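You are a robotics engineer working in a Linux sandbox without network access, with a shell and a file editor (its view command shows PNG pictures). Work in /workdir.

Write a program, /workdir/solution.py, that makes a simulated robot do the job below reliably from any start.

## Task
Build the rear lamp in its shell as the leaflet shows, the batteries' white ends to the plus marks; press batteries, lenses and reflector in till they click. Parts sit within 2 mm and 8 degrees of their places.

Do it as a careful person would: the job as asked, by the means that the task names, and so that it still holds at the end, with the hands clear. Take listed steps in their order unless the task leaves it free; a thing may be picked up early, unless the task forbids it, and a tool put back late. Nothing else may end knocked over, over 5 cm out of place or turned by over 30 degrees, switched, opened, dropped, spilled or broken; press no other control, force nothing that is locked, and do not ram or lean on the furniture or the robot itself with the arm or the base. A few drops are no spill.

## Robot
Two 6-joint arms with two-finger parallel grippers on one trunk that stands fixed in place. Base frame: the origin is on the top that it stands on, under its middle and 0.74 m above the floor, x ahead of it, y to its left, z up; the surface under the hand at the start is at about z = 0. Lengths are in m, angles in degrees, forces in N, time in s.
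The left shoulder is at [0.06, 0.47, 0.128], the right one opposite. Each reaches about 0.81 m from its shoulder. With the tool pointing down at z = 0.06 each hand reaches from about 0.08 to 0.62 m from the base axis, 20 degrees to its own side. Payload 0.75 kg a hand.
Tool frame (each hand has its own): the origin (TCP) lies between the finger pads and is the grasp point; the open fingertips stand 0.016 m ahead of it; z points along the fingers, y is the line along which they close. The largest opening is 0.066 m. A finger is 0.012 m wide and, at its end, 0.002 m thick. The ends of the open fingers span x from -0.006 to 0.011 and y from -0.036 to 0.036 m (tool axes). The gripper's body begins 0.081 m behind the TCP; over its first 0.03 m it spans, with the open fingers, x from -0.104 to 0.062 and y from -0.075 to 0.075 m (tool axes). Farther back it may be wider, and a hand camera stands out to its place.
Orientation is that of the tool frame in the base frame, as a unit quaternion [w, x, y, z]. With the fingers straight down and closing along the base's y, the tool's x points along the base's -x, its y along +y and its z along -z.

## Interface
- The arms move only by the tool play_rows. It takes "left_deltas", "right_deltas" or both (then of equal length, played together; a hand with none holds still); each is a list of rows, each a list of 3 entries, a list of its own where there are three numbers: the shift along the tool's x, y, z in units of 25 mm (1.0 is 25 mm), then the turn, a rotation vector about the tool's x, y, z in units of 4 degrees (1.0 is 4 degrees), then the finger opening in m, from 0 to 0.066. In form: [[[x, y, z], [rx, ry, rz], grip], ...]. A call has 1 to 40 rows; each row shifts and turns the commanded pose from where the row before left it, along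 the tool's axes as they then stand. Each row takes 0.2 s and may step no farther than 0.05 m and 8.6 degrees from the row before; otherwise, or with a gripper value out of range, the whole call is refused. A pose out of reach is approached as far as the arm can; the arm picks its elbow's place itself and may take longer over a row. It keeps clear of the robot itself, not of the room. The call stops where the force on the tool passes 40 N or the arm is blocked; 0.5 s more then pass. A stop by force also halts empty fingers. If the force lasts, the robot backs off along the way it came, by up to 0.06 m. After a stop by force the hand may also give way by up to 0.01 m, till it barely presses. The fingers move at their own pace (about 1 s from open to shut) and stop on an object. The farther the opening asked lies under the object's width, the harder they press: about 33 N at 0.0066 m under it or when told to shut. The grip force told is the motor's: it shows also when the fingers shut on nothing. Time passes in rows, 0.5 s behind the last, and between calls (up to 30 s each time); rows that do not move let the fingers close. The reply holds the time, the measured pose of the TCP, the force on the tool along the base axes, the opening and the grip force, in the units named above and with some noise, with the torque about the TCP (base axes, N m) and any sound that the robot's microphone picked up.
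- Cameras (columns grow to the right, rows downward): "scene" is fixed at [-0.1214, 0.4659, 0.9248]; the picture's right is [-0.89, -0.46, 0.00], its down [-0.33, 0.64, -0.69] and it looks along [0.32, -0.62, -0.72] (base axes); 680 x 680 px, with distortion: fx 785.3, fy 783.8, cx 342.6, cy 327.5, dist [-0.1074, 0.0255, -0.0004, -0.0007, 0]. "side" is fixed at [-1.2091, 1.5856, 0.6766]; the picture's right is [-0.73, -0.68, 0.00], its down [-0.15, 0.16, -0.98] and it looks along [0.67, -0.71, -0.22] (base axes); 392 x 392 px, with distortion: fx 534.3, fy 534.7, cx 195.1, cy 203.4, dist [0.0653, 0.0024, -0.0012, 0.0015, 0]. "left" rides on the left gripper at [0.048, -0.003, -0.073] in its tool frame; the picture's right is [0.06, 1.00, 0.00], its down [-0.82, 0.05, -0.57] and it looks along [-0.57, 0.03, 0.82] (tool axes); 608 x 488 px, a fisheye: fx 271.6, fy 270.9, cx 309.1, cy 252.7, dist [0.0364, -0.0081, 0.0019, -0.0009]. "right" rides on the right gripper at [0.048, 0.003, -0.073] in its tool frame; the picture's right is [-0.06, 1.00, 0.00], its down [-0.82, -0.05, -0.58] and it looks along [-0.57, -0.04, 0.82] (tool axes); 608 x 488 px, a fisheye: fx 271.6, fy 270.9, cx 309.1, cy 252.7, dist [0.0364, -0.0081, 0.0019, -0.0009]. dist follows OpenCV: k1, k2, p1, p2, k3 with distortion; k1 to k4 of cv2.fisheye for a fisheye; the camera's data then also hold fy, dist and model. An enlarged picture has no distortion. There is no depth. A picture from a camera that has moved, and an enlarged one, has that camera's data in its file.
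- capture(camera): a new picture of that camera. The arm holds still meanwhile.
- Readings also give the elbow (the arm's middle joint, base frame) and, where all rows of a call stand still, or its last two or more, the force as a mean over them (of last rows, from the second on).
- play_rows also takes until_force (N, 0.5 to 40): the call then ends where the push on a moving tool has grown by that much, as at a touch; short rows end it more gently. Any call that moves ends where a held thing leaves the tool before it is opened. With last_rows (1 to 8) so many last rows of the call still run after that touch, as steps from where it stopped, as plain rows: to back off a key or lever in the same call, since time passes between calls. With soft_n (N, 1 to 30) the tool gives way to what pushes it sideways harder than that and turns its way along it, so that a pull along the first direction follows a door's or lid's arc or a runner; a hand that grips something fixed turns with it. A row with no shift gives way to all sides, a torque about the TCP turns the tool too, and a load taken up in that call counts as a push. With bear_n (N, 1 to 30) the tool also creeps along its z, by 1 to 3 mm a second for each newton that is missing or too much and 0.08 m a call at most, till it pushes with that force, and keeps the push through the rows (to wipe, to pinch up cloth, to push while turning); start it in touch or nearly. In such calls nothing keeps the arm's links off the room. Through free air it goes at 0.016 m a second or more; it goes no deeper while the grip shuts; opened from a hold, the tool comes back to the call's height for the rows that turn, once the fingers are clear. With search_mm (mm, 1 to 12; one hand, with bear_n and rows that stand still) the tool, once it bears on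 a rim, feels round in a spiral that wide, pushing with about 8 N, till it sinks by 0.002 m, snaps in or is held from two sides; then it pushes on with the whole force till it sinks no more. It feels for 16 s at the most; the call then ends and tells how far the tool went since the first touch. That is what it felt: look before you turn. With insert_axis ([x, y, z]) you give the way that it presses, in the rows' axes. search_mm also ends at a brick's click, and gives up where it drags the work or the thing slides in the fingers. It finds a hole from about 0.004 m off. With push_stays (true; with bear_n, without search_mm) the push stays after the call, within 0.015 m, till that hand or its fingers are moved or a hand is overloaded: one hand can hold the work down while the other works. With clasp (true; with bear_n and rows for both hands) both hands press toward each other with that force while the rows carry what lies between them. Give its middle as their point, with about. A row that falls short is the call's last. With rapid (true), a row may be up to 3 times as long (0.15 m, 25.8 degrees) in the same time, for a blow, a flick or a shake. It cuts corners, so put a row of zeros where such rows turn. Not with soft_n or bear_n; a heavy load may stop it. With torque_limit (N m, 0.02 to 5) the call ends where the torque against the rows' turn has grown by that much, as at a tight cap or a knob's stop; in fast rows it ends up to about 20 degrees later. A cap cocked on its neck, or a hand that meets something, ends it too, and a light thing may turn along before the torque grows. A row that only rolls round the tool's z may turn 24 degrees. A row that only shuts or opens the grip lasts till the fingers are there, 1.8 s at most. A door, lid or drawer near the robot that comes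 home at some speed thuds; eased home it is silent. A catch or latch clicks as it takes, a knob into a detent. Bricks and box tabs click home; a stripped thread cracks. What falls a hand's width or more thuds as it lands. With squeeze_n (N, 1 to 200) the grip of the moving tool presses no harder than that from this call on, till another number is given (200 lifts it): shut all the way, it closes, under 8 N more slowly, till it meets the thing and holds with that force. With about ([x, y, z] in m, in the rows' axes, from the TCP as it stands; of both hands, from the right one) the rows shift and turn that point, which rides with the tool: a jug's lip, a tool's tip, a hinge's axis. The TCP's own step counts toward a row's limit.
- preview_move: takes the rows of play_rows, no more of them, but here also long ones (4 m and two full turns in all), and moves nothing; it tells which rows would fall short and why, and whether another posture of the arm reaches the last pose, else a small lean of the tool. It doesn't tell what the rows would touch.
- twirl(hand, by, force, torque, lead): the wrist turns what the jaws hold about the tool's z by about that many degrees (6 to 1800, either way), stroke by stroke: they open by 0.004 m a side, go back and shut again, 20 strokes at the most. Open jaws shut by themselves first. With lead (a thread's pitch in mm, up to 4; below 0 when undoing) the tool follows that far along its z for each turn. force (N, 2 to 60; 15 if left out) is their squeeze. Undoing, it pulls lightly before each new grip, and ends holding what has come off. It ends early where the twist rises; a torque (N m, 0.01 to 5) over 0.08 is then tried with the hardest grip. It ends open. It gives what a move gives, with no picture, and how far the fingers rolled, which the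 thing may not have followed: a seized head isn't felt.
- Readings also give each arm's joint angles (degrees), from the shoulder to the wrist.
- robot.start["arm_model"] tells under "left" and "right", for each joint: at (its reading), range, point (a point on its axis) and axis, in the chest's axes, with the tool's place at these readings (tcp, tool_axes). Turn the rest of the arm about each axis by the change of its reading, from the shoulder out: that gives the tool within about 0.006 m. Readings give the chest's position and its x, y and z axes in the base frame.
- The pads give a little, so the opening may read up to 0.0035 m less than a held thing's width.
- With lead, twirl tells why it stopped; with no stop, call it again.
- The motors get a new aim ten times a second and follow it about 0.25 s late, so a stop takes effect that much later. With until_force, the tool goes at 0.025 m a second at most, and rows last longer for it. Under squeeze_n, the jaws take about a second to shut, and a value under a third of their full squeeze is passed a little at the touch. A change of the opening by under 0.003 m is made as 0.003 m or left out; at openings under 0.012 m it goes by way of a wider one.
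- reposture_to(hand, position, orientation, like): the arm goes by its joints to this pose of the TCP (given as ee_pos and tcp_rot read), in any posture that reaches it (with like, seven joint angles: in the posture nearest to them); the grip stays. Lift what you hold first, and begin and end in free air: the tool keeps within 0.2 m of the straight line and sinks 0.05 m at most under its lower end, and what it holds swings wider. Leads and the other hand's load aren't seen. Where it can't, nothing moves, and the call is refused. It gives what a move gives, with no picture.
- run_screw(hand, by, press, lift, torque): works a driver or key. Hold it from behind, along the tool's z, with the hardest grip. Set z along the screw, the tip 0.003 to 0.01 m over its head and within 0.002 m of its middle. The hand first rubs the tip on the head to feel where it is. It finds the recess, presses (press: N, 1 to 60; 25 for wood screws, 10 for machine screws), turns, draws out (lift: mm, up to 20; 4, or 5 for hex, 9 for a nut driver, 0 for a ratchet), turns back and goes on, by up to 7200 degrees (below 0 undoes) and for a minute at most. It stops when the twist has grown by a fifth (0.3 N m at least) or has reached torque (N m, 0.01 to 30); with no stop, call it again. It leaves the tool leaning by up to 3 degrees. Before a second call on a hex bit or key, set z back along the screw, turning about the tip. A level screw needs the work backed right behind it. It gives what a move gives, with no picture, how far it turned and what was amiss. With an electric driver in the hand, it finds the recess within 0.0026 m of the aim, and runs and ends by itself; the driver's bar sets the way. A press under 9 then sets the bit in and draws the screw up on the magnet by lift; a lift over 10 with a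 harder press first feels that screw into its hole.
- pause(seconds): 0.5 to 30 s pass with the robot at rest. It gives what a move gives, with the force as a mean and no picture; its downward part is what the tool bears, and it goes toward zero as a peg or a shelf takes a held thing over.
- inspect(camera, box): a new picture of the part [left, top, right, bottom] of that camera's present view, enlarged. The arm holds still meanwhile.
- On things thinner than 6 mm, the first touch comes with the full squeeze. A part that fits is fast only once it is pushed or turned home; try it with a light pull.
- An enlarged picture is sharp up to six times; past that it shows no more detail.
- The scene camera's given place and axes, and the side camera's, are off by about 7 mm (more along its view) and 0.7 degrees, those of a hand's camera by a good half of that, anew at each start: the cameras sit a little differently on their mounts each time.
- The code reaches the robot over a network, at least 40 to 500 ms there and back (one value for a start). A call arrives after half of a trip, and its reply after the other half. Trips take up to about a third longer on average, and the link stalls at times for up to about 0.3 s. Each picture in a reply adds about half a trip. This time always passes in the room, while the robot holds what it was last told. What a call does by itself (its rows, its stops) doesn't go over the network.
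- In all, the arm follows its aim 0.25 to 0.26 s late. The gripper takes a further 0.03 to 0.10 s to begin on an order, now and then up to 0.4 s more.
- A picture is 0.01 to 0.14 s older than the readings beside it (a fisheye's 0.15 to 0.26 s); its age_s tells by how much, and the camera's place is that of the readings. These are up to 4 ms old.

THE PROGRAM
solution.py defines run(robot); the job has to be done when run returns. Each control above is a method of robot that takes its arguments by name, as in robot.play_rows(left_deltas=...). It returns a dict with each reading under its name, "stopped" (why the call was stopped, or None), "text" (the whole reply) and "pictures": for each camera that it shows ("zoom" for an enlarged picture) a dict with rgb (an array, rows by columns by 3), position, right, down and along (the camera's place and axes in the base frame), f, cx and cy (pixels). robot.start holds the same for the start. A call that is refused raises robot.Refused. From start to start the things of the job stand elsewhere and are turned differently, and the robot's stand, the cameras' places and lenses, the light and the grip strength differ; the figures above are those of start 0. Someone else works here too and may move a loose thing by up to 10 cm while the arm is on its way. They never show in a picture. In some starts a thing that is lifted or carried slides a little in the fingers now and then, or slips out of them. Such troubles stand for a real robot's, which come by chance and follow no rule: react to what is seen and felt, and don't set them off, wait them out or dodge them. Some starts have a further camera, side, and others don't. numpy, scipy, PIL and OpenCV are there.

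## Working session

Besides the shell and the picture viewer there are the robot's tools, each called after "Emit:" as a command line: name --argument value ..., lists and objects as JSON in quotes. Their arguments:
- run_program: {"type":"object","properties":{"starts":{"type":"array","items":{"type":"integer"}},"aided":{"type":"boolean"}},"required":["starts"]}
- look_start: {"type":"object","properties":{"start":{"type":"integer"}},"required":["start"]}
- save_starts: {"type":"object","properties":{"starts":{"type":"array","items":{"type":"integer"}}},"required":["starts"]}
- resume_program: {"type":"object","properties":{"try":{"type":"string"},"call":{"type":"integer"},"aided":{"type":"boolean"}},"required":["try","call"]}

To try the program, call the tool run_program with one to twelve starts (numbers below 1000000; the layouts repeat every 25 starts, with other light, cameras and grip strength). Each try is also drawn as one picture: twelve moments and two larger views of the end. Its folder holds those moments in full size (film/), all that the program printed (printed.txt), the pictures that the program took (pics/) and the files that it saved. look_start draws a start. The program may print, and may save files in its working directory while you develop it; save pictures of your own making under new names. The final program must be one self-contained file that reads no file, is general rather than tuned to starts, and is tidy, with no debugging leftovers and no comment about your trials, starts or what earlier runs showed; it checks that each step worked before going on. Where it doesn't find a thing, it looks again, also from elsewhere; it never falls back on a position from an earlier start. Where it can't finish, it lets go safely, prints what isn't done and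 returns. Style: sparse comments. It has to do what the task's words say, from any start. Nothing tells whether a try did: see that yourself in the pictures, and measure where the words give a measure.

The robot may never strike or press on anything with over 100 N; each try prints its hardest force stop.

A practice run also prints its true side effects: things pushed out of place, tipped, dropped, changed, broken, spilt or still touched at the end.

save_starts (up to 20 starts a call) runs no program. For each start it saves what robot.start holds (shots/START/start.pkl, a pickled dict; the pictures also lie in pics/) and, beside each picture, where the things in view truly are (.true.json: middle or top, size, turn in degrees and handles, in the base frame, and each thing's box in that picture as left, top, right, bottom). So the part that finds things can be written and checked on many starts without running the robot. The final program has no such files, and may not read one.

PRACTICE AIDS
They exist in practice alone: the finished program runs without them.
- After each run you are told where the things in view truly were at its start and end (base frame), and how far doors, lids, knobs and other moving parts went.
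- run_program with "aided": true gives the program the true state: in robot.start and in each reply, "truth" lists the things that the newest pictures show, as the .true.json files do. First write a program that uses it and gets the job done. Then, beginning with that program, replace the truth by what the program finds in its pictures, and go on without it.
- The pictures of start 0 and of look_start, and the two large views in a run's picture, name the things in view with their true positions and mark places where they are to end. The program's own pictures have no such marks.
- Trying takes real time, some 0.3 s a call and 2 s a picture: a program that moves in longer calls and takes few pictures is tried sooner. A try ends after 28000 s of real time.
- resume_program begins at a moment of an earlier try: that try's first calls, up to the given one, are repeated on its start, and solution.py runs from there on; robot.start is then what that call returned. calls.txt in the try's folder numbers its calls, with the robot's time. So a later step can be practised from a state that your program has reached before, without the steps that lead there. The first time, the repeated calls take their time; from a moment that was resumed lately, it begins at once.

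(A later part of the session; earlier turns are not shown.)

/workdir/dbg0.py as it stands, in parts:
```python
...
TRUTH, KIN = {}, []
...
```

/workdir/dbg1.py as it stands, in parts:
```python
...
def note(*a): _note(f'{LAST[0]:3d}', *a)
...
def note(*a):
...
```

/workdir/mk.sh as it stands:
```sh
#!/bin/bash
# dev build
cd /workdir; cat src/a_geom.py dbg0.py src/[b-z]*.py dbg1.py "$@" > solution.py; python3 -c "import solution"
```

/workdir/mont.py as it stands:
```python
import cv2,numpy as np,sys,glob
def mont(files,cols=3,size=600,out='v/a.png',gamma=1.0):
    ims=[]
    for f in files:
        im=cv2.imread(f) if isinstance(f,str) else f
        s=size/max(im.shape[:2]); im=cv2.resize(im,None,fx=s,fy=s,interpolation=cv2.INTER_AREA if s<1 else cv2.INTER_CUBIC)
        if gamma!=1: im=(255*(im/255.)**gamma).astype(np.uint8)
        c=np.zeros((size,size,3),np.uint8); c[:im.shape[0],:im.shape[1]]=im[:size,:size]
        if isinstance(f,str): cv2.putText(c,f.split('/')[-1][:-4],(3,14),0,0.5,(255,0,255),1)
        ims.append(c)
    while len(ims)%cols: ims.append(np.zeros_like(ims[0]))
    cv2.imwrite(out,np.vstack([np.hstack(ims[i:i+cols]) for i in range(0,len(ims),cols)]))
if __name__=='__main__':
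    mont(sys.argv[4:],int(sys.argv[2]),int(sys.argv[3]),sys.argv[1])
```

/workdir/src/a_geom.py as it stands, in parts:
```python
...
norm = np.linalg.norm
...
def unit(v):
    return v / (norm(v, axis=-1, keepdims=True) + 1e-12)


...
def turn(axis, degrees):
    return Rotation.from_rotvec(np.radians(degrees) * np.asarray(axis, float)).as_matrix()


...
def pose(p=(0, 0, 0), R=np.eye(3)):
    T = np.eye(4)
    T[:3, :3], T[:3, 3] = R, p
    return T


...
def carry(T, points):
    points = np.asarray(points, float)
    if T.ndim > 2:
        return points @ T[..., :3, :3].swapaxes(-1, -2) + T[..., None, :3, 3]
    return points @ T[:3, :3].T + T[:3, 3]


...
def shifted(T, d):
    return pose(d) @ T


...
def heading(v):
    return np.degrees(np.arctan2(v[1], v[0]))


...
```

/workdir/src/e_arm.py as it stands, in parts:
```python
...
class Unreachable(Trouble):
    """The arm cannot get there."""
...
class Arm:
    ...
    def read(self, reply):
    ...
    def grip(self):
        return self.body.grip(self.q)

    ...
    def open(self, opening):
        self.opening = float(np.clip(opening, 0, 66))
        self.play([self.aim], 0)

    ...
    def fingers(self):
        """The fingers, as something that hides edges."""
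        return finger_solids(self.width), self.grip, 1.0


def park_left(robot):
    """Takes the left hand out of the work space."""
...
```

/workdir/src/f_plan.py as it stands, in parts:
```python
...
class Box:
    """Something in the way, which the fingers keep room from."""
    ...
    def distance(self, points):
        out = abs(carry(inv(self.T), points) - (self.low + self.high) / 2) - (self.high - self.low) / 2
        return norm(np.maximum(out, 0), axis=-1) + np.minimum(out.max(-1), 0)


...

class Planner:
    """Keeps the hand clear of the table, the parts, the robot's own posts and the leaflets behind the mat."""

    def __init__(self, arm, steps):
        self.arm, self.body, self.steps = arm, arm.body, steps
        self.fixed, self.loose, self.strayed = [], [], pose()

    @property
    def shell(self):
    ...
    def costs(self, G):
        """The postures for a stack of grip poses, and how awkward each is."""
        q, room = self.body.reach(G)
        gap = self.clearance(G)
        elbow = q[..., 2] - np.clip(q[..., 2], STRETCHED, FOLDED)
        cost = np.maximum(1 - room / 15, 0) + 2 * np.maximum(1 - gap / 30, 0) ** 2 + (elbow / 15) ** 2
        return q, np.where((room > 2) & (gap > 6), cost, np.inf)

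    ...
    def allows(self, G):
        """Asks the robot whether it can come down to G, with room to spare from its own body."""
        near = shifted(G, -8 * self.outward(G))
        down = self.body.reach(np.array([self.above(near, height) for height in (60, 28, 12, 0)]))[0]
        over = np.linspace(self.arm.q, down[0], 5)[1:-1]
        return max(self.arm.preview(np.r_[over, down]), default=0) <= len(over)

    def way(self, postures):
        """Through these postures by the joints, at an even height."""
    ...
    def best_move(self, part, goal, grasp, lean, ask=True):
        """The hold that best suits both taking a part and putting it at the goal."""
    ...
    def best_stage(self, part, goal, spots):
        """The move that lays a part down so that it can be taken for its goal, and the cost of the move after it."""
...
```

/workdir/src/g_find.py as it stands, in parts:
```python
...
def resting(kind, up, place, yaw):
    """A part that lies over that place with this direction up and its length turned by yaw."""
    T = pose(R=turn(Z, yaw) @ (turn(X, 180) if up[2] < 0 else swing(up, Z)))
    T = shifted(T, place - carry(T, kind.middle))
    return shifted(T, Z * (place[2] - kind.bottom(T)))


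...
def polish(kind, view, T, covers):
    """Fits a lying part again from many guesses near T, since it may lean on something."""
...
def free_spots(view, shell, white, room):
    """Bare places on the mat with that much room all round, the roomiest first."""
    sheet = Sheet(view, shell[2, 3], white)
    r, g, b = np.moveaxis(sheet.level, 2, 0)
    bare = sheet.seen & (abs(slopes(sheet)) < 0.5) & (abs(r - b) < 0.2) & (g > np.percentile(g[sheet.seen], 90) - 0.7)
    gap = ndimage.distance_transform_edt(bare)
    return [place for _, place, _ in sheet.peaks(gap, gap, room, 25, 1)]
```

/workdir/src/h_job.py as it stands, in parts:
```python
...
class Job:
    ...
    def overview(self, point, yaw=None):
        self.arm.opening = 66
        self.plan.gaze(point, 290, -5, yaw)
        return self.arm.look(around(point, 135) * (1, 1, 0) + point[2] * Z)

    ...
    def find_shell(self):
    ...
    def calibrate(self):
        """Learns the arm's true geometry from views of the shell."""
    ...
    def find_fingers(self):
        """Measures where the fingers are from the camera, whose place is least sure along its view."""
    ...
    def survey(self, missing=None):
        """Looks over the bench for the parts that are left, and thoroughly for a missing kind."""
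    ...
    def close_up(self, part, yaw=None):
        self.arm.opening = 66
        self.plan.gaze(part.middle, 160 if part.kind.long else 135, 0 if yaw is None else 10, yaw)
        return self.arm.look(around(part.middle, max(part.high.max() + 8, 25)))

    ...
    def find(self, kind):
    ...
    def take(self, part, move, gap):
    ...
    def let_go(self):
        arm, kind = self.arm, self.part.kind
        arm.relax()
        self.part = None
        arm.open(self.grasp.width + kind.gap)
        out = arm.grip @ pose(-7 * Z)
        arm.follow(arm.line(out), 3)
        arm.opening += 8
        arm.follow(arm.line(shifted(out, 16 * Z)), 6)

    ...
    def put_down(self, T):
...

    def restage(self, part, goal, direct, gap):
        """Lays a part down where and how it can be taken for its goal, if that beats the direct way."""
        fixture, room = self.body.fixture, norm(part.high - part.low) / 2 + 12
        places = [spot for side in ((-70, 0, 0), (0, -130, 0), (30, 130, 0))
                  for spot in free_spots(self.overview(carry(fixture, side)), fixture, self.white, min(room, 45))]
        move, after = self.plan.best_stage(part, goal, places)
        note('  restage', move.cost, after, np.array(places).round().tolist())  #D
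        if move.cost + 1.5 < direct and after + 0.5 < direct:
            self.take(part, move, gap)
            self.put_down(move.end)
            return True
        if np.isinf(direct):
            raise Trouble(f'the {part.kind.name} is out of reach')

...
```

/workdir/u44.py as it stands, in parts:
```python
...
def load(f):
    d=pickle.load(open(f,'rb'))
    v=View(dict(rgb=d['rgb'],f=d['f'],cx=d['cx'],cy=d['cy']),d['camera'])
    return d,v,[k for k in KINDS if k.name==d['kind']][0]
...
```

View /workdir/v/a.png

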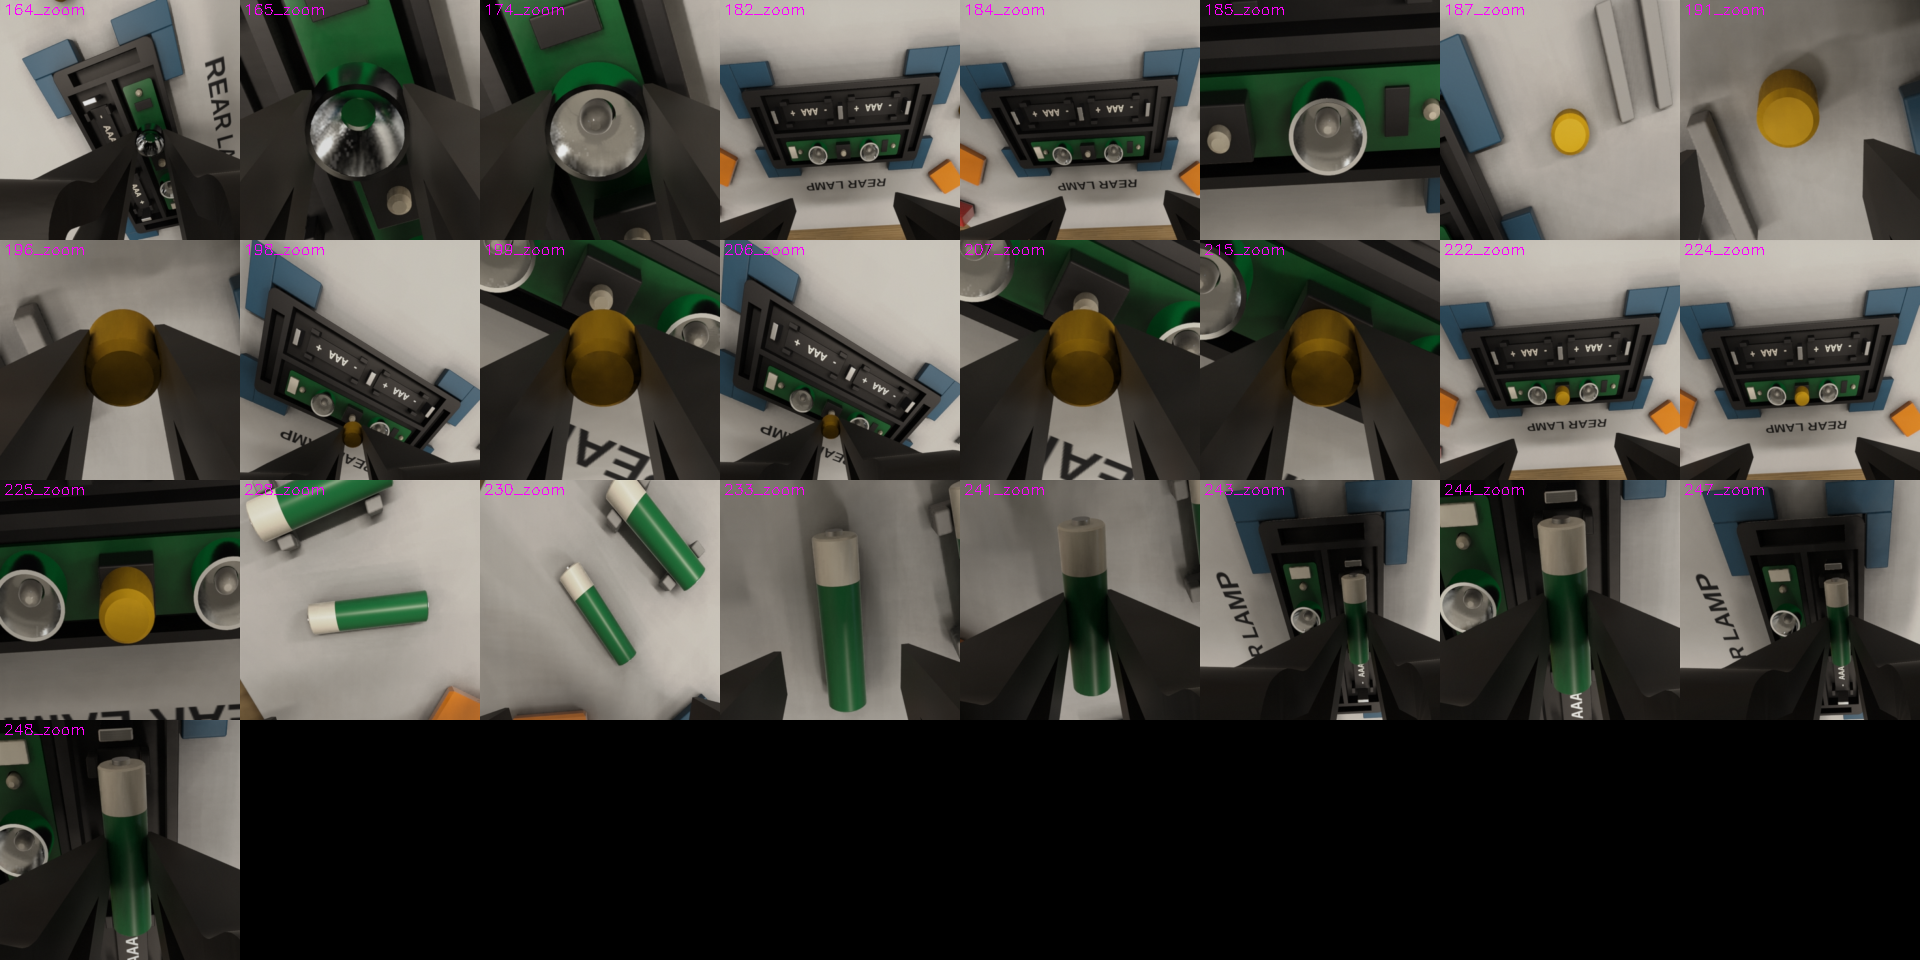

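Emit:
resume_program --try "045_start116" --call 194 --aided true

```text
start 116: the program ran to its end; ended at 401 s after 1 calls; force stops 0; side effects: none; picture: runs/049_start116/film.png
truly, at the start (base frame, m): circuit board middle [0.069, -0.196, 0.006], turned -139.0 degrees; mirror cup middle [0.431, -0.029, 0.009], turned 103.0 degrees; mirror cup middle [0.258, -0.224, 0.009], turned 92.0 degrees; lamp button middle [0.322, -0.109, 0.01], turned -97.0 degrees; battery middle [0.297, -0.352, 0.009], turned -102.0 degrees; side lens middle [0.387, -0.097, 0.007], turned -44.0 degrees; battery middle [0.262, -0.355, 0.014], turned -90.0 degrees; side lens middle [0.358, -0.334, 0.007], turned 47.0 degrees; lamp lens middle [0.133, -0.047, 0.011], turned 3.0 degrees; reflector middle [0.388, -0.423, 0.014], turned -125.0 degrees; new jockey wheel middle [0.238, 0.355, 0.015], turned -90.0 degrees; cage plate middle [0.44, 0.222, 0.014], turned -90.0 degrees; new jockey wheel middle [0.238, 0.27, 0.015], turned -90.0 degrees; leaflet middle [0.629, 0.25, 0.133], turned -90.0 degrees; thumb nut middle [0.277, 0.188, 0.013], turned -90.0 degrees; lamp shell middle [0.33, -0.21, 0.012], turned -90.0 degrees
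truly, at the end (base frame, m): circuit board middle [0.344, -0.21, 0.018], turned -90.0 degrees; mirror cup middle [0.345, -0.188, 0.019], turned 149.0 degrees; mirror cup middle [0.345, -0.232, 0.019], turned 91.0 degrees; lamp button middle [0.345, -0.21, 0.027], turned 127.0 degrees; battery middle [0.297, -0.352, 0.009], turned -102.0 degrees; side lens middle [0.387, -0.097, 0.007], turned -44.0 degrees; battery middle [0.262, -0.355, 0.014], turned -90.0 degrees; side lens middle [0.358, -0.334, 0.007], turned 47.0 degrees; lamp lens middle [0.133, -0.047, 0.011], turned 3.0 degrees; reflector middle [0.47, -0.482, 0.012], turned -119.0 degrees; lamp shell middle [0.331, -0.21, 0.012], turned -90.0 degrees; new jockey wheel middle [0.238, 0.355, 0.015], turned -90.0 degrees; leaflet middle [0.629, -0.237, 0.133], turned -91.0 degrees; cage plate middle [0.44, 0.222, 0.014], turned -90.0 degrees; new jockey wheel middle [0.238, 0.27, 0.015], turned -90.0 degrees; leaflet middle [0.629, 0.25, 0.133], turned -90.0 degrees
{'name': 'reflector', 'centre': [0.47, -0.482, 0.012], 'size': [0.109, 0.024, 0.022], 'yaw': -119.0, 'tilt': 90, 'foot_top_z': [0.0, 0.024]}
```

Emit:
resume_program --try "045_start116" --call 190 --aided true

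```text
start 116: the program ran to its end; ended at 393 s after 1 calls; force stops 0; side effects: none; picture: runs/050_start116/film.png
truly, at the start (base frame, m): circuit board middle [0.069, -0.196, 0.006], turned -139.0 degrees; mirror cup middle [0.431, -0.029, 0.009], turned 103.0 degrees; mirror cup middle [0.258, -0.224, 0.009], turned 92.0 degrees; lamp button middle [0.322, -0.109, 0.01], turned -97.0 degrees; battery middle [0.297, -0.352, 0.009], turned -102.0 degrees; side lens middle [0.387, -0.097, 0.007], turned -44.0 degrees; battery middle [0.262, -0.355, 0.014], turned -90.0 degrees; side lens middle [0.358, -0.334, 0.007], turned 47.0 degrees; lamp lens middle [0.133, -0.047, 0.011], turned 3.0 degrees; reflector middle [0.388, -0.423, 0.014], turned -125.0 degrees; new jockey wheel middle [0.238, 0.355, 0.015], turned -90.0 degrees; cage plate middle [0.44, 0.222, 0.014], turned -90.0 degrees; new jockey wheel middle [0.238, 0.27, 0.015], turned -90.0 degrees; leaflet middle [0.629, 0.25, 0.133], turned -90.0 degrees; thumb nut middle [0.277, 0.188, 0.013], turned -90.0 degrees; lamp shell middle [0.33, -0.21, 0.012], turned -90.0 degrees
truly, at the end (base frame, m): circuit board middle [0.344, -0.21, 0.018], turned -90.0 degrees; mirror cup middle [0.345, -0.188, 0.019], turned 149.0 degrees; mirror cup middle [0.345, -0.232, 0.019], turned 91.0 degrees; lamp button middle [0.345, -0.21, 0.027], turned 127.0 degrees; battery middle [0.297, -0.352, 0.009], turned -102.0 degrees; side lens middle [0.387, -0.097, 0.007], turned -44.0 degrees; battery middle [0.262, -0.355, 0.014], turned -90.0 degrees; side lens middle [0.358, -0.334, 0.007], turned 47.0 degrees; lamp lens middle [0.133, -0.047, 0.011], turned 3.0 degrees; reflector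 middle [0.388, -0.423, 0.014], turned -125.0 degrees; lamp shell middle [0.331, -0.21, 0.012], turned -90.0 degrees; new jockey wheel middle [0.238, 0.355, 0.015], turned -90.0 degrees; leaflet middle [0.629, -0.237, 0.133], turned -91.0 degrees; worn jockey wheel middle [0.47, 0.053, 0.003], turned -90.0 degrees; scrap tray middle [0.295, 0.082, 0.011], turned -90.0 degrees; cage plate middle [0.44, 0.222, 0.014], turned -90.0 degrees
{'name': 'reflector', 'centre': [0.388, -0.423, 0.014], 'size': [0.109, 0.024, 0.022], 'yaw': -125.0, 'tilt': 4, 'foot_top_z': [0.0, 0.029]}
```

```bash
cd /workdir; sed -n 186,198p runs/045_start116/calls.txt; for n in 224 228 230 233; do python3 -c "
import json;j=json.load(open('runs/045_start116/pics/${n}_zoom.json'));print($n,{k:j[k] for k in ('position','along','right')})"; done
```

```text
186 387.9 s play_rows
187 388.3 s inspect
188 390.7 s play_rows
189 391.1 s inspect
190 391.8 s inspect
191 394.9 s play_rows
192 395.2 s inspect
193 399.6 s play_rows
194 400.0 s inspect
195 400.9 s preview_move
196 403.8 s play_rows
197 404.2 s inspect
198 406.5 s play_rows
224 {'position': [0.2848, -0.2088, 0.1584], 'along': [0.745, -0.041, -0.6658], 'right': [0.0772, 0.9967, 0.0249]}
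228 {'position': [0.2826, -0.341, 0.1378], 'along': [0.5292, -0.1724, -0.8308], 'right': [0.3338, 0.9425, 0.0171]}
230 {'position': [0.2909, -0.3557, 0.1417], 'along': [0.367, 0.3404, -0.8657], 'right': [-0.6479, 0.7614, 0.0248]}
233 {'position': [0.284, -0.3915, 0.1232], 'along': [0.1504, 0.538, -0.8294], 'right': [-0.9532, 0.3015, 0.0228]}
```

```bash
cd /workdir; python3 - <<'E'
import re
p='src/f_plan.py'; s=open(p).read()
s=s.rstrip('\n')+'''

    def best_edge(self, part, hold, roll, spots):
        """Where to set a part on its edge, rolled by that much, with room for the hand to lean over and draw off."""
        Ts = np.array([resting(part.kind, Z @ turn(X, roll), spot, yaw) for spot in spots for yaw in range(0, 360, 15)])
        flanks = np.concatenate([np.linspace((0, 18 * side, 0), (0, 75 * side, -97), 9) for side in (-1, 1)])
        swept, cost = np.r_[part.kind.corners, carry(hold, flanks)], 0
        others = [p for p in self.fixed + self.likely + [Box(self.shell, (-29, -68, 0), (29, 68, 25), 3)] if p is not part]
        for T in Ts, np.array([shifted(T, downhill(T @ hold)) for T in Ts]):
            gap = np.min([other.distance(carry(T, swept)) for other in others], axis=(0, 2))
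            cost += self.costs(T @ hold)[1] + 3 * np.maximum(1 - gap / 10, 0) ** 2
        for k in np.argsort(cost)[:12]:
            if np.isfinite(cost[k]) and self.allows(Ts[k] @ hold):
                note('  edge', cost[k], Ts[k][:3, 3], heading(Ts[k][:3, 0]))  #D
                return Ts[k]
        raise Unreachable(f'there is no room to turn the {part.kind.name} over')
'''
s=s.replace('''class Planner:''','''def downhill(G):
    """The level shift toward its lower finger by which a leaning hand pushes a part over."""
    return -25 * np.sign(G[2, 1]) * unit(G[:3, 1] * (1, 1, 0))


class Planner:''')
open(p,'w').write(s)
p='src/h_job.py'; s=open(p).read()
s=s.replace('''        out = arm.grip @ pose(-7 * Z)
''','''        out = shifted(arm.grip, downhill(arm.grip)) if abs(arm.grip[2, 1]) > 0.55 else arm.grip @ pose(-7 * Z)
''')
s=s.replace('''    def restage(self, part, goal, direct, gap):
        """Lays a part down where and how it can be taken for its goal, if that beats the direct way."""
        fixture, room = self.body.fixture, norm(part.high - part.low) / 2 + 12
        places = [spot for side in ((-70, 0, 0), (0, -130, 0), (30, 130, 0))
                  for spot in free_spots(self.overview(carry(fixture, side)), fixture, self.white, min(room, 45))]
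        move, after = self.plan.best_stage(part, goal, places)
        note('  restage', move.cost, after, np.array(places).round().tolist())  #D
''','''    def free_places(self, part):
        fixture, room = self.body.fixture, norm(part.high - part.low) / 2 + 12
        return [spot for side in ((-70, 0, 0), (0, -130, 0), (30, 130, 0))
                for spot in free_spots(self.overview(carry(fixture, side)), fixture, self.white, min(room, 45))]

    def tip(self, part, move, gap):
        """Turns a fallen part a quarter toward upright: sets it on its edge, and lets it go over."""
        T = self.plan.best_edge(part, move.hold, -50 * np.sign(part.roll), self.free_places(part))
        self.take(part, move, gap)
        self.put_down(T)

    def restage(self, part, goal, direct, gap):
        """Lays a part down where and how it can be taken for its goal, if that beats the direct way."""
        move, after = self.plan.best_stage(part, goal, self.free_places(part))
        note('  restage', move.cost, after)  #D
''')
open(p,'w').write(s)
E
cat > x13.py <<'E'


import pickle
_fitness = fitness
def build(self):
    global fitness
    park_left(self.robot); self.find_shell(); self.calibrate(); self.find_fingers(); self.survey()
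    for step in self.steps[6:8]:
        self.step, kind = step, step.kind
        fitness = _fitness
        part = self.find(kind)
        fitness = lambda *a: 1.0
        last = None
        for n in range(5):
            data = []
            for more in (0, 90, -90, 35):
                view = self.close_up(part, heading(part.T[:3, 0]) + more)
                T, score = polish(kind, view, part.T, [self.arm.fingers()])
                th = [t for t in TRUTH['now'] if t['name'] == kind.name]
                note('DATA', kind.name, n, more, score, th and (th[0]['tilt'], th[0]['centre']))
                data.append(dict(rgb=view.rgb, f=view.f, cx=view.centre[0], cy=view.centre[1], camera=view.camera, T=T, kind=kind.name, tilt=th and th[0]['tilt'], n=n, more=more, score=score, last=last))
            pickle.dump(data, open(f'data_{kind.name[:4]}{n}.pkl', 'wb'))
            if n == 4: break
            goal = self.plan.shell @ step.seat
            move = self.plan.best_move(part, goal, kind.grasps[0], kind.lean)
            if move.cost > 5.5 and self.restage(part, goal, move.cost, 7):
                part = self.find(kind); move = self.plan.best_move(part, goal, kind.grasps[0], kind.lean)
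            part.roll = 90 if last is None or last @ part.T[:3, 0] > 0 else -90
            sign = np.sign(part.roll)
            self.tip(part, move, 7)
            last = sign * part.T[:3, 0]
            part = self.find(kind)
Job.build = build
E
./mk.sh x13.py
```

```text
(no output)
```

Emit:
run_program --starts '[1,2]' --aided true

```text
start 1: the program ran to its end; ended at 277 s after 109 calls; force stops 0; side effects: none; picture: runs/051_start1/film.png
truly, at the start (base frame, m): circuit board middle [0.19, -0.066, 0.01], turned -119.0 degrees; mirror cup middle [0.458, -0.4, 0.009], turned 3.0 degrees; mirror cup middle [0.389, -0.328, 0.009], turned 46.0 degrees; lamp button middle [0.367, -0.384, 0.01], turned 140.0 degrees; battery middle [0.334, -0.344, 0.009], turned -82.0 degrees; side lens middle [0.36, 0.001, 0.006], turned 90.0 degrees; battery middle [0.249, -0.269, 0.009], turned -81.0 degrees; side lens middle [0.264, -0.064, 0.007], turned 0.0 degrees; lamp lens middle [0.19, -0.161, 0.015], turned -168.0 degrees; reflector middle [0.301, -0.459, 0.013], turned 100.0 degrees; lamp shell middle [0.33, -0.21, 0.012], turned -90.0 degrees; new jockey wheel middle [0.238, 0.355, 0.015], turned -90.0 degrees; leaflet middle [0.614, -0.245, 0.133], turned -95.0 degrees; cage plate middle [0.44, 0.222, 0.014], turned -90.0 degrees; new jockey wheel middle [0.238, 0.27, 0.015], turned -90.0 degrees; leaflet middle [0.629, 0.25, 0.133], turned -90.0 degrees
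truly, at the end (base frame, m): circuit board middle [0.19, -0.066, 0.01], turned -119.0 degrees; mirror cup middle [0.458, -0.4, 0.009], turned 3.0 degrees; mirror cup middle [0.389, -0.328, 0.009], turned 46.0 degrees; lamp button middle [0.367, -0.384, 0.01], turned 140.0 degrees; battery middle [0.334, -0.344, 0.009], turned -82.0 degrees; side lens middle [0.36, 0.001, 0.006], turned 90.0 degrees; battery middle [0.249, -0.269, 0.009], turned -81.0 degrees; side lens middle [0.264, -0.064, 0.007], turned 0.0 degrees; lamp lens middle [0.404, -0.072, 0.016], turned 3.0 degrees; reflector middle [0.301, -0.459, 0.013], turned 100.0 degrees; lamp shell middle [0.33, -0.21, 0.012], turned -90.0 degrees; leaflet middle [0.614, -0.245, 0.133], turned -95.0 degrees; new jockey wheel middle [0.238, 0.355, 0.015], turned -90.0 degrees; scrap tray middle [0.295, 0.082, 0.011], turned -90.0 degrees; worn jockey wheel middle [0.47, 0.053, 0.003], turned -90.0 degrees; cage plate middle [0.44, 0.222, 0.014], turned -90.0 degrees
Stopped: the fingers missed the lamp lens. Not fitted: circuit board, mirror cup, mirror cup, button, battery, battery, lamp lens, reflector, side lens, side lens.

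start 2: the program crashed; ended at 212 s after 93 calls; force stops 0; side effects: none; picture: runs/051_start2/film.png
truly, at the start (base frame, m): circuit board middle [0.082, -0.211, 0.006], turned 137.0 degrees; mirror cup middle [0.443, -0.344, 0.009], turned -110.0 degrees; mirror cup middle [0.283, -0.39, 0.009], turned 85.0 degrees; lamp button middle [0.26, -0.136, 0.01], turned -77.0 degrees; battery middle [0.218, -0.355, 0.014], turned -90.0 degrees; side lens middle [0.254, -0.024, 0.007], turned -104.0 degrees; battery middle [0.373, -0.366, 0.009], turned -92.0 degrees; side lens middle [0.418, -0.226, 0.007], turned 38.0 degrees; lamp lens middle [0.128, -0.045, 0.011], turned 144.0 degrees; reflector middle [0.413, -0.091, 0.015], turned 117.0 degrees; new jockey wheel middle [0.238, 0.355, 0.015], turned -90.0 degrees; cage plate middle [0.44, 0.222, 0.014], turned -90.0 degrees; new jockey wheel middle [0.238, 0.27, 0.015], turned -90.0 degrees; leaflet middle [0.629, 0.25, 0.133], turned -90.0 degrees; thumb nut middle [0.277, 0.188, 0.013], turned -90.0 degrees; lamp shell middle [0.33, -0.21, 0.012], turned -90.0 degrees
truly, at the end (base frame, m): circuit board middle [0.082, -0.211, 0.006], turned 137.0 degrees; mirror cup middle [0.443, -0.344, 0.009], turned -110.0 degrees; mirror cup middle [0.283, -0.39, 0.009], turned 85.0 degrees; lamp button middle [0.26, -0.136, 0.01], turned -77.0 degrees; battery middle [0.218, -0.355, 0.014], turned -90.0 degrees; side lens middle [0.254, -0.024, 0.007], turned -104.0 degrees; battery middle [0.373, -0.366, 0.009], turned -92.0 degrees; side lens middle [0.418, -0.226, 0.007], turned 38.0 degrees; lamp lens middle [0.235, -0.206, 0.016], turned 61.0 degrees; reflector middle [0.413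, -0.091, 0.015], turned 117.0 degrees; lamp shell middle [0.33, -0.21, 0.012], turned -90.0 degrees; scrap tray middle [0.295, 0.082, 0.011], turned -90.0 degrees; new jockey wheel middle [0.238, 0.355, 0.015], turned -90.0 degrees; worn jockey wheel middle [0.47, 0.053, 0.003], turned -90.0 degrees; cage plate middle [0.44, 0.222, 0.014], turned -90.0 degrees; worn jockey wheel middle [0.47, 0.115, 0.003], turned -90.0 degrees
Traceback (most recent call last):
  File "solution.py", line 1815, in run
    job.build()
    ~~~~~~~~~^^
  File "solution.py", line 1904, in build
    self.tip(part, move, 7)
    ~~~~~~~~^^^^^^^^^^^^^^^
  File "solution.py", line 1596, in tip
    T = self.plan.best_edge(part, move.hold, -50 * np.sign(part.roll), self.free_places(part))
  File "solution.py", line 1056, in best_edge
    gap = np.min([other.distance(carry(T, swept)) for other in others], axis=(0, 2))
                                 ~~~~~^^^^^^^^^^
  File "solution.py", line 86, in carry
    return points @ T[:3, :3].T + T[:3, 3]
                    ~^^^^^^^^
IndexError: too many indices for array: array is 1-dimensional, but 2 were indexed
```

```bash
cd /workdir; grep -v SLID runs/051_start1/log.txt | tail -45 | cut -c1-200; echo ======; grep -v SLID runs/051_start2/log.txt | tail -32 | cut -c1-200
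```

```text
 18   saw mirror cup [ 259.   -341.18    6.3 ] 0.24
 18   saw mirror cup [ 259.87 -370.42    5.66] 0.23
 18   saw mirror cup [ 363.61 -137.39    7.04] 0.15
 18   saw mirror cup [ 176.22 -188.75    7.43] 0.15
 19   ways [(0.15, [-0.1, -0.0, 1.0])]
 20 DATA lamp lens 0 0 0.65 (4, [0.19, -0.161, 0.015])
 21 DATA lamp lens 0 90 0.62 (4, [0.19, -0.161, 0.015])
 22 DATA lamp lens 0 -90 0.63 (4, [0.19, -0.161, 0.015])
 23 DATA lamp lens 0 35 0.66 (4, [0.19, -0.161, 0.015])
 23   preview [ 68.49   6.4  122.76  -2.49  47.06  61.71] every row is in reach
 23   preview [ 34.14  27.62 105.97  76.22  39.77 158.71] every row is in reach
 23   edge 0.31 [402.23 -65.78  14.33] 180.00
 24   over 0.56 [ 0.29 -0.61  0.23 -0.75 -1.33 -0.27]
 24   at [-0.37  1.99  2.51  0.32  0.23 -0.25] [-0.5 -2.1  1.1]
 24   at [ 0.31 -0.18 -0.8  -0.05 -0.26  0.13] [ 1.4  2.  -3.2]
 24   at [-0.25 -0.03  0.03 -0.11 -0.09  0.1 ] [1.1 0.7 3.4]
 24   width 22.90 33.50 [-0.46  0.16  0.44 -0.13  0.02  0.09]
 25   held 0.59 [-0.14  0.01  0.24  0.09  0.22  0.11]
 25   held 0.59 [-0.14  0.01  0.25  0.1   0.22  0.11]
 25   held 0.59 [-0.13  0.01  0.25  0.09  0.23  0.11]
 26   held 0.68 [ 0.41 -0.17 -0.29  0.11  0.33 -0.27]
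 26   held 0.68 [ 0.41 -0.17 -0.3   0.11  0.34 -0.27]
 26   held 0.68 [ 0.41 -0.17 -0.3   0.11  0.34 -0.26]
 26     low 13.94 [ 0.18  1.67  0.   -0.24  0.04] [1.1 1.3 3.7]
 26     low 10.96 [-1.62  0.64  0.01 -0.28  0.07] [1.1 0.  3.2]
 26     low 8.15 [-0.69 -0.29 -0.16  0.22  0.09] [-5.2 -2.9  3. ]
 26     low 6.17 [ 1.07 -1.09 -0.24  0.19 -0.25] [-1.  -0.4  1.9]
 26     low 5.73 [-0.11  0.75  0.4  -0.22 -0.11] [0.1 0.3 2.8]
 26     low 1.70 [ 0.33  0.79 -0.07  0.14 -0.12] [-4.8 -3.4  1.7]
 26     low 0.10 [-0.09  0.43 -0.15  0.02  0.12] [-0.8 -0.8  1.9]
 26     low -1.14 [ 1.05  0.83  0.52 -0.11 -0.06] [-0.7 -0.1  3.4]
 27   ways [(0.12, [0.0, 0.1, 1.0])]
 28 DATA lamp lens 1 0 0.52 (90, [0.405, -0.082, 0.016])
 29 DATA lamp lens 1 90 0.52 (90, [0.405, -0.082, 0.016])
 30 DATA lamp lens 1 -90 0.46 (90, [0.405, -0.082, 0.016])
 31 DATA lamp lens 1 35 0.55 (90, [0.405, -0.082, 0.016])
 31   preview [49.91 43.14 61.22 -3.67 79.91 54.65] every row is in reach
 31   preview [  84.15   20.34  119.17  -45.34   72.02 -125.71] every row is in reach
 31   edge 0.29 [ 247.23 -199.89   14.33] -120.00
 32   over 0.58 [-1.29  0.14 -8.46  6.31 -0.39  0.15]
 32   at [-0.79  0.59 -2.89 -0.17 -0.13  0.07] [1.  0.8 2.7]
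 32   at [-0.37  0.82 -0.41 -0.12 -0.17  0.04] [1.5 1.1 3.3]
 32   width 17.80 33.10 [-0.49  0.69  0.41  0.08  0.26  0.01]
 32 END 273.00
 33   shell 0.80 [ 0.26 -0.12 -0.04 -0.04  0.04  0.04]
======
 18   saw mirror cup [198.76 -16.36   4.47] 0.15
 19   ways [(0.18, [-0.0, -0.0, 1.0])]
 20 DATA lamp lens 0 0 0.70 (0, [0.128, -0.045, 0.011])
 21 DATA lamp lens 0 90 0.62 (0, [0.128, -0.045, 0.011])
 22 DATA lamp lens 0 -90 0.67 (0, [0.128, -0.045, 0.011])
 23 DATA lamp lens 0 35 0.70 (0, [0.128, -0.045, 0.011])
 23   preview [ 80.63  21.4   99.27   3.3   57.14 115.63] every row is in reach
 23   preview [  83.43   18.    122.88  -43.62   71.35 -128.82] every row is in reach
 23   edge 0.39 [ 247.55 -218.59   12.81] 60.00
 24   over 0.61 [-0.47 -0.53 -0.74 -1.2   0.23  0.08]
 24   at [-0.67 -0.31 -0.63 -0.13  0.14  0.03] [-0.6  0.8  3.1]
 24   width 23.00 33.10 [-0.5   0.41  0.53  0.15  0.09  0.03]
 25   held 0.60 [-0.15 -0.21  0.41  0.21  0.19  0.1 ]
 25   held 0.59 [ 0.96 -0.    0.21  0.14  2.95  0.53]
 25   held 0.60 [-0.15 -0.2   0.42  0.22  0.2   0.09]
 26   held 0.70 [-0.14  0.27  4.75  0.   -0.14  0.31]
 26   held 0.66 [-1.04  0.03  6.01  0.08 -1.29 -0.08]
 26   held 0.70 [-0.14  0.26  4.85  0.03 -0.14  0.31]
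 26     low 12.18 [ 5.55 -3.03  0.42 -0.32 -0.44] [-1.1  0.8  2.8]
 26     low 9.53 [ 2.12 -0.35  0.21 -0.24  0.09] [ 0.  -4.7  1.4]
 26     low 7.28 [ 0.41  0.58 -0.12 -0.11  0.35] [ 0.1 -3.2  1.2]
 26     low 4.46 [ 0.07  0.9   0.21  0.12 -0.03] [-1.5 -4.8  2.2]
 26     low 2.27 [-0.02  0.92  0.5  -0.04 -0.26] [-0.3  0.7  2.8]
 26     low -0.34 [ 0.26  0.48  0.05 -0.01  0.03] [-0.2  0.2  3.8]
 26     low -0.52 [ 0.4   0.48  0.16 -0.19 -0.11] [-0.2  0.1  4.8]
 26     low -0.65 [ 0.68  0.66  0.09 -0.28  0.08] [-2.3  0.2  7.5]
 27   ways [(0.2, [0.1, -0.1, 1.0])]
 28 DATA lamp lens 1 0 0.53 (90, [0.235, -0.206, 0.016])
 29 DATA lamp lens 1 90 0.51 (90, [0.235, -0.206, 0.016])
 30 DATA lamp lens 1 -90 0.51 (90, [0.235, -0.206, 0.016])
 31 DATA lamp lens 1 35 0.62 (90, [0.235, -0.206, 0.016])
 31   preview [ 51.47   4.18 124.59  11.32  50.33 -15.15] every row is in reach
```

```bash
cd /workdir; python3 mont.py v/a.png 4 470 runs/051_start1/o0{28,29,30,31}.jpg runs/051_start2/o0{28,29,30,31}.jpg runs/051_start1/o0{21,32,26}.jpg runs/051_start2/o026.jpg
```

```text
(no output)
```

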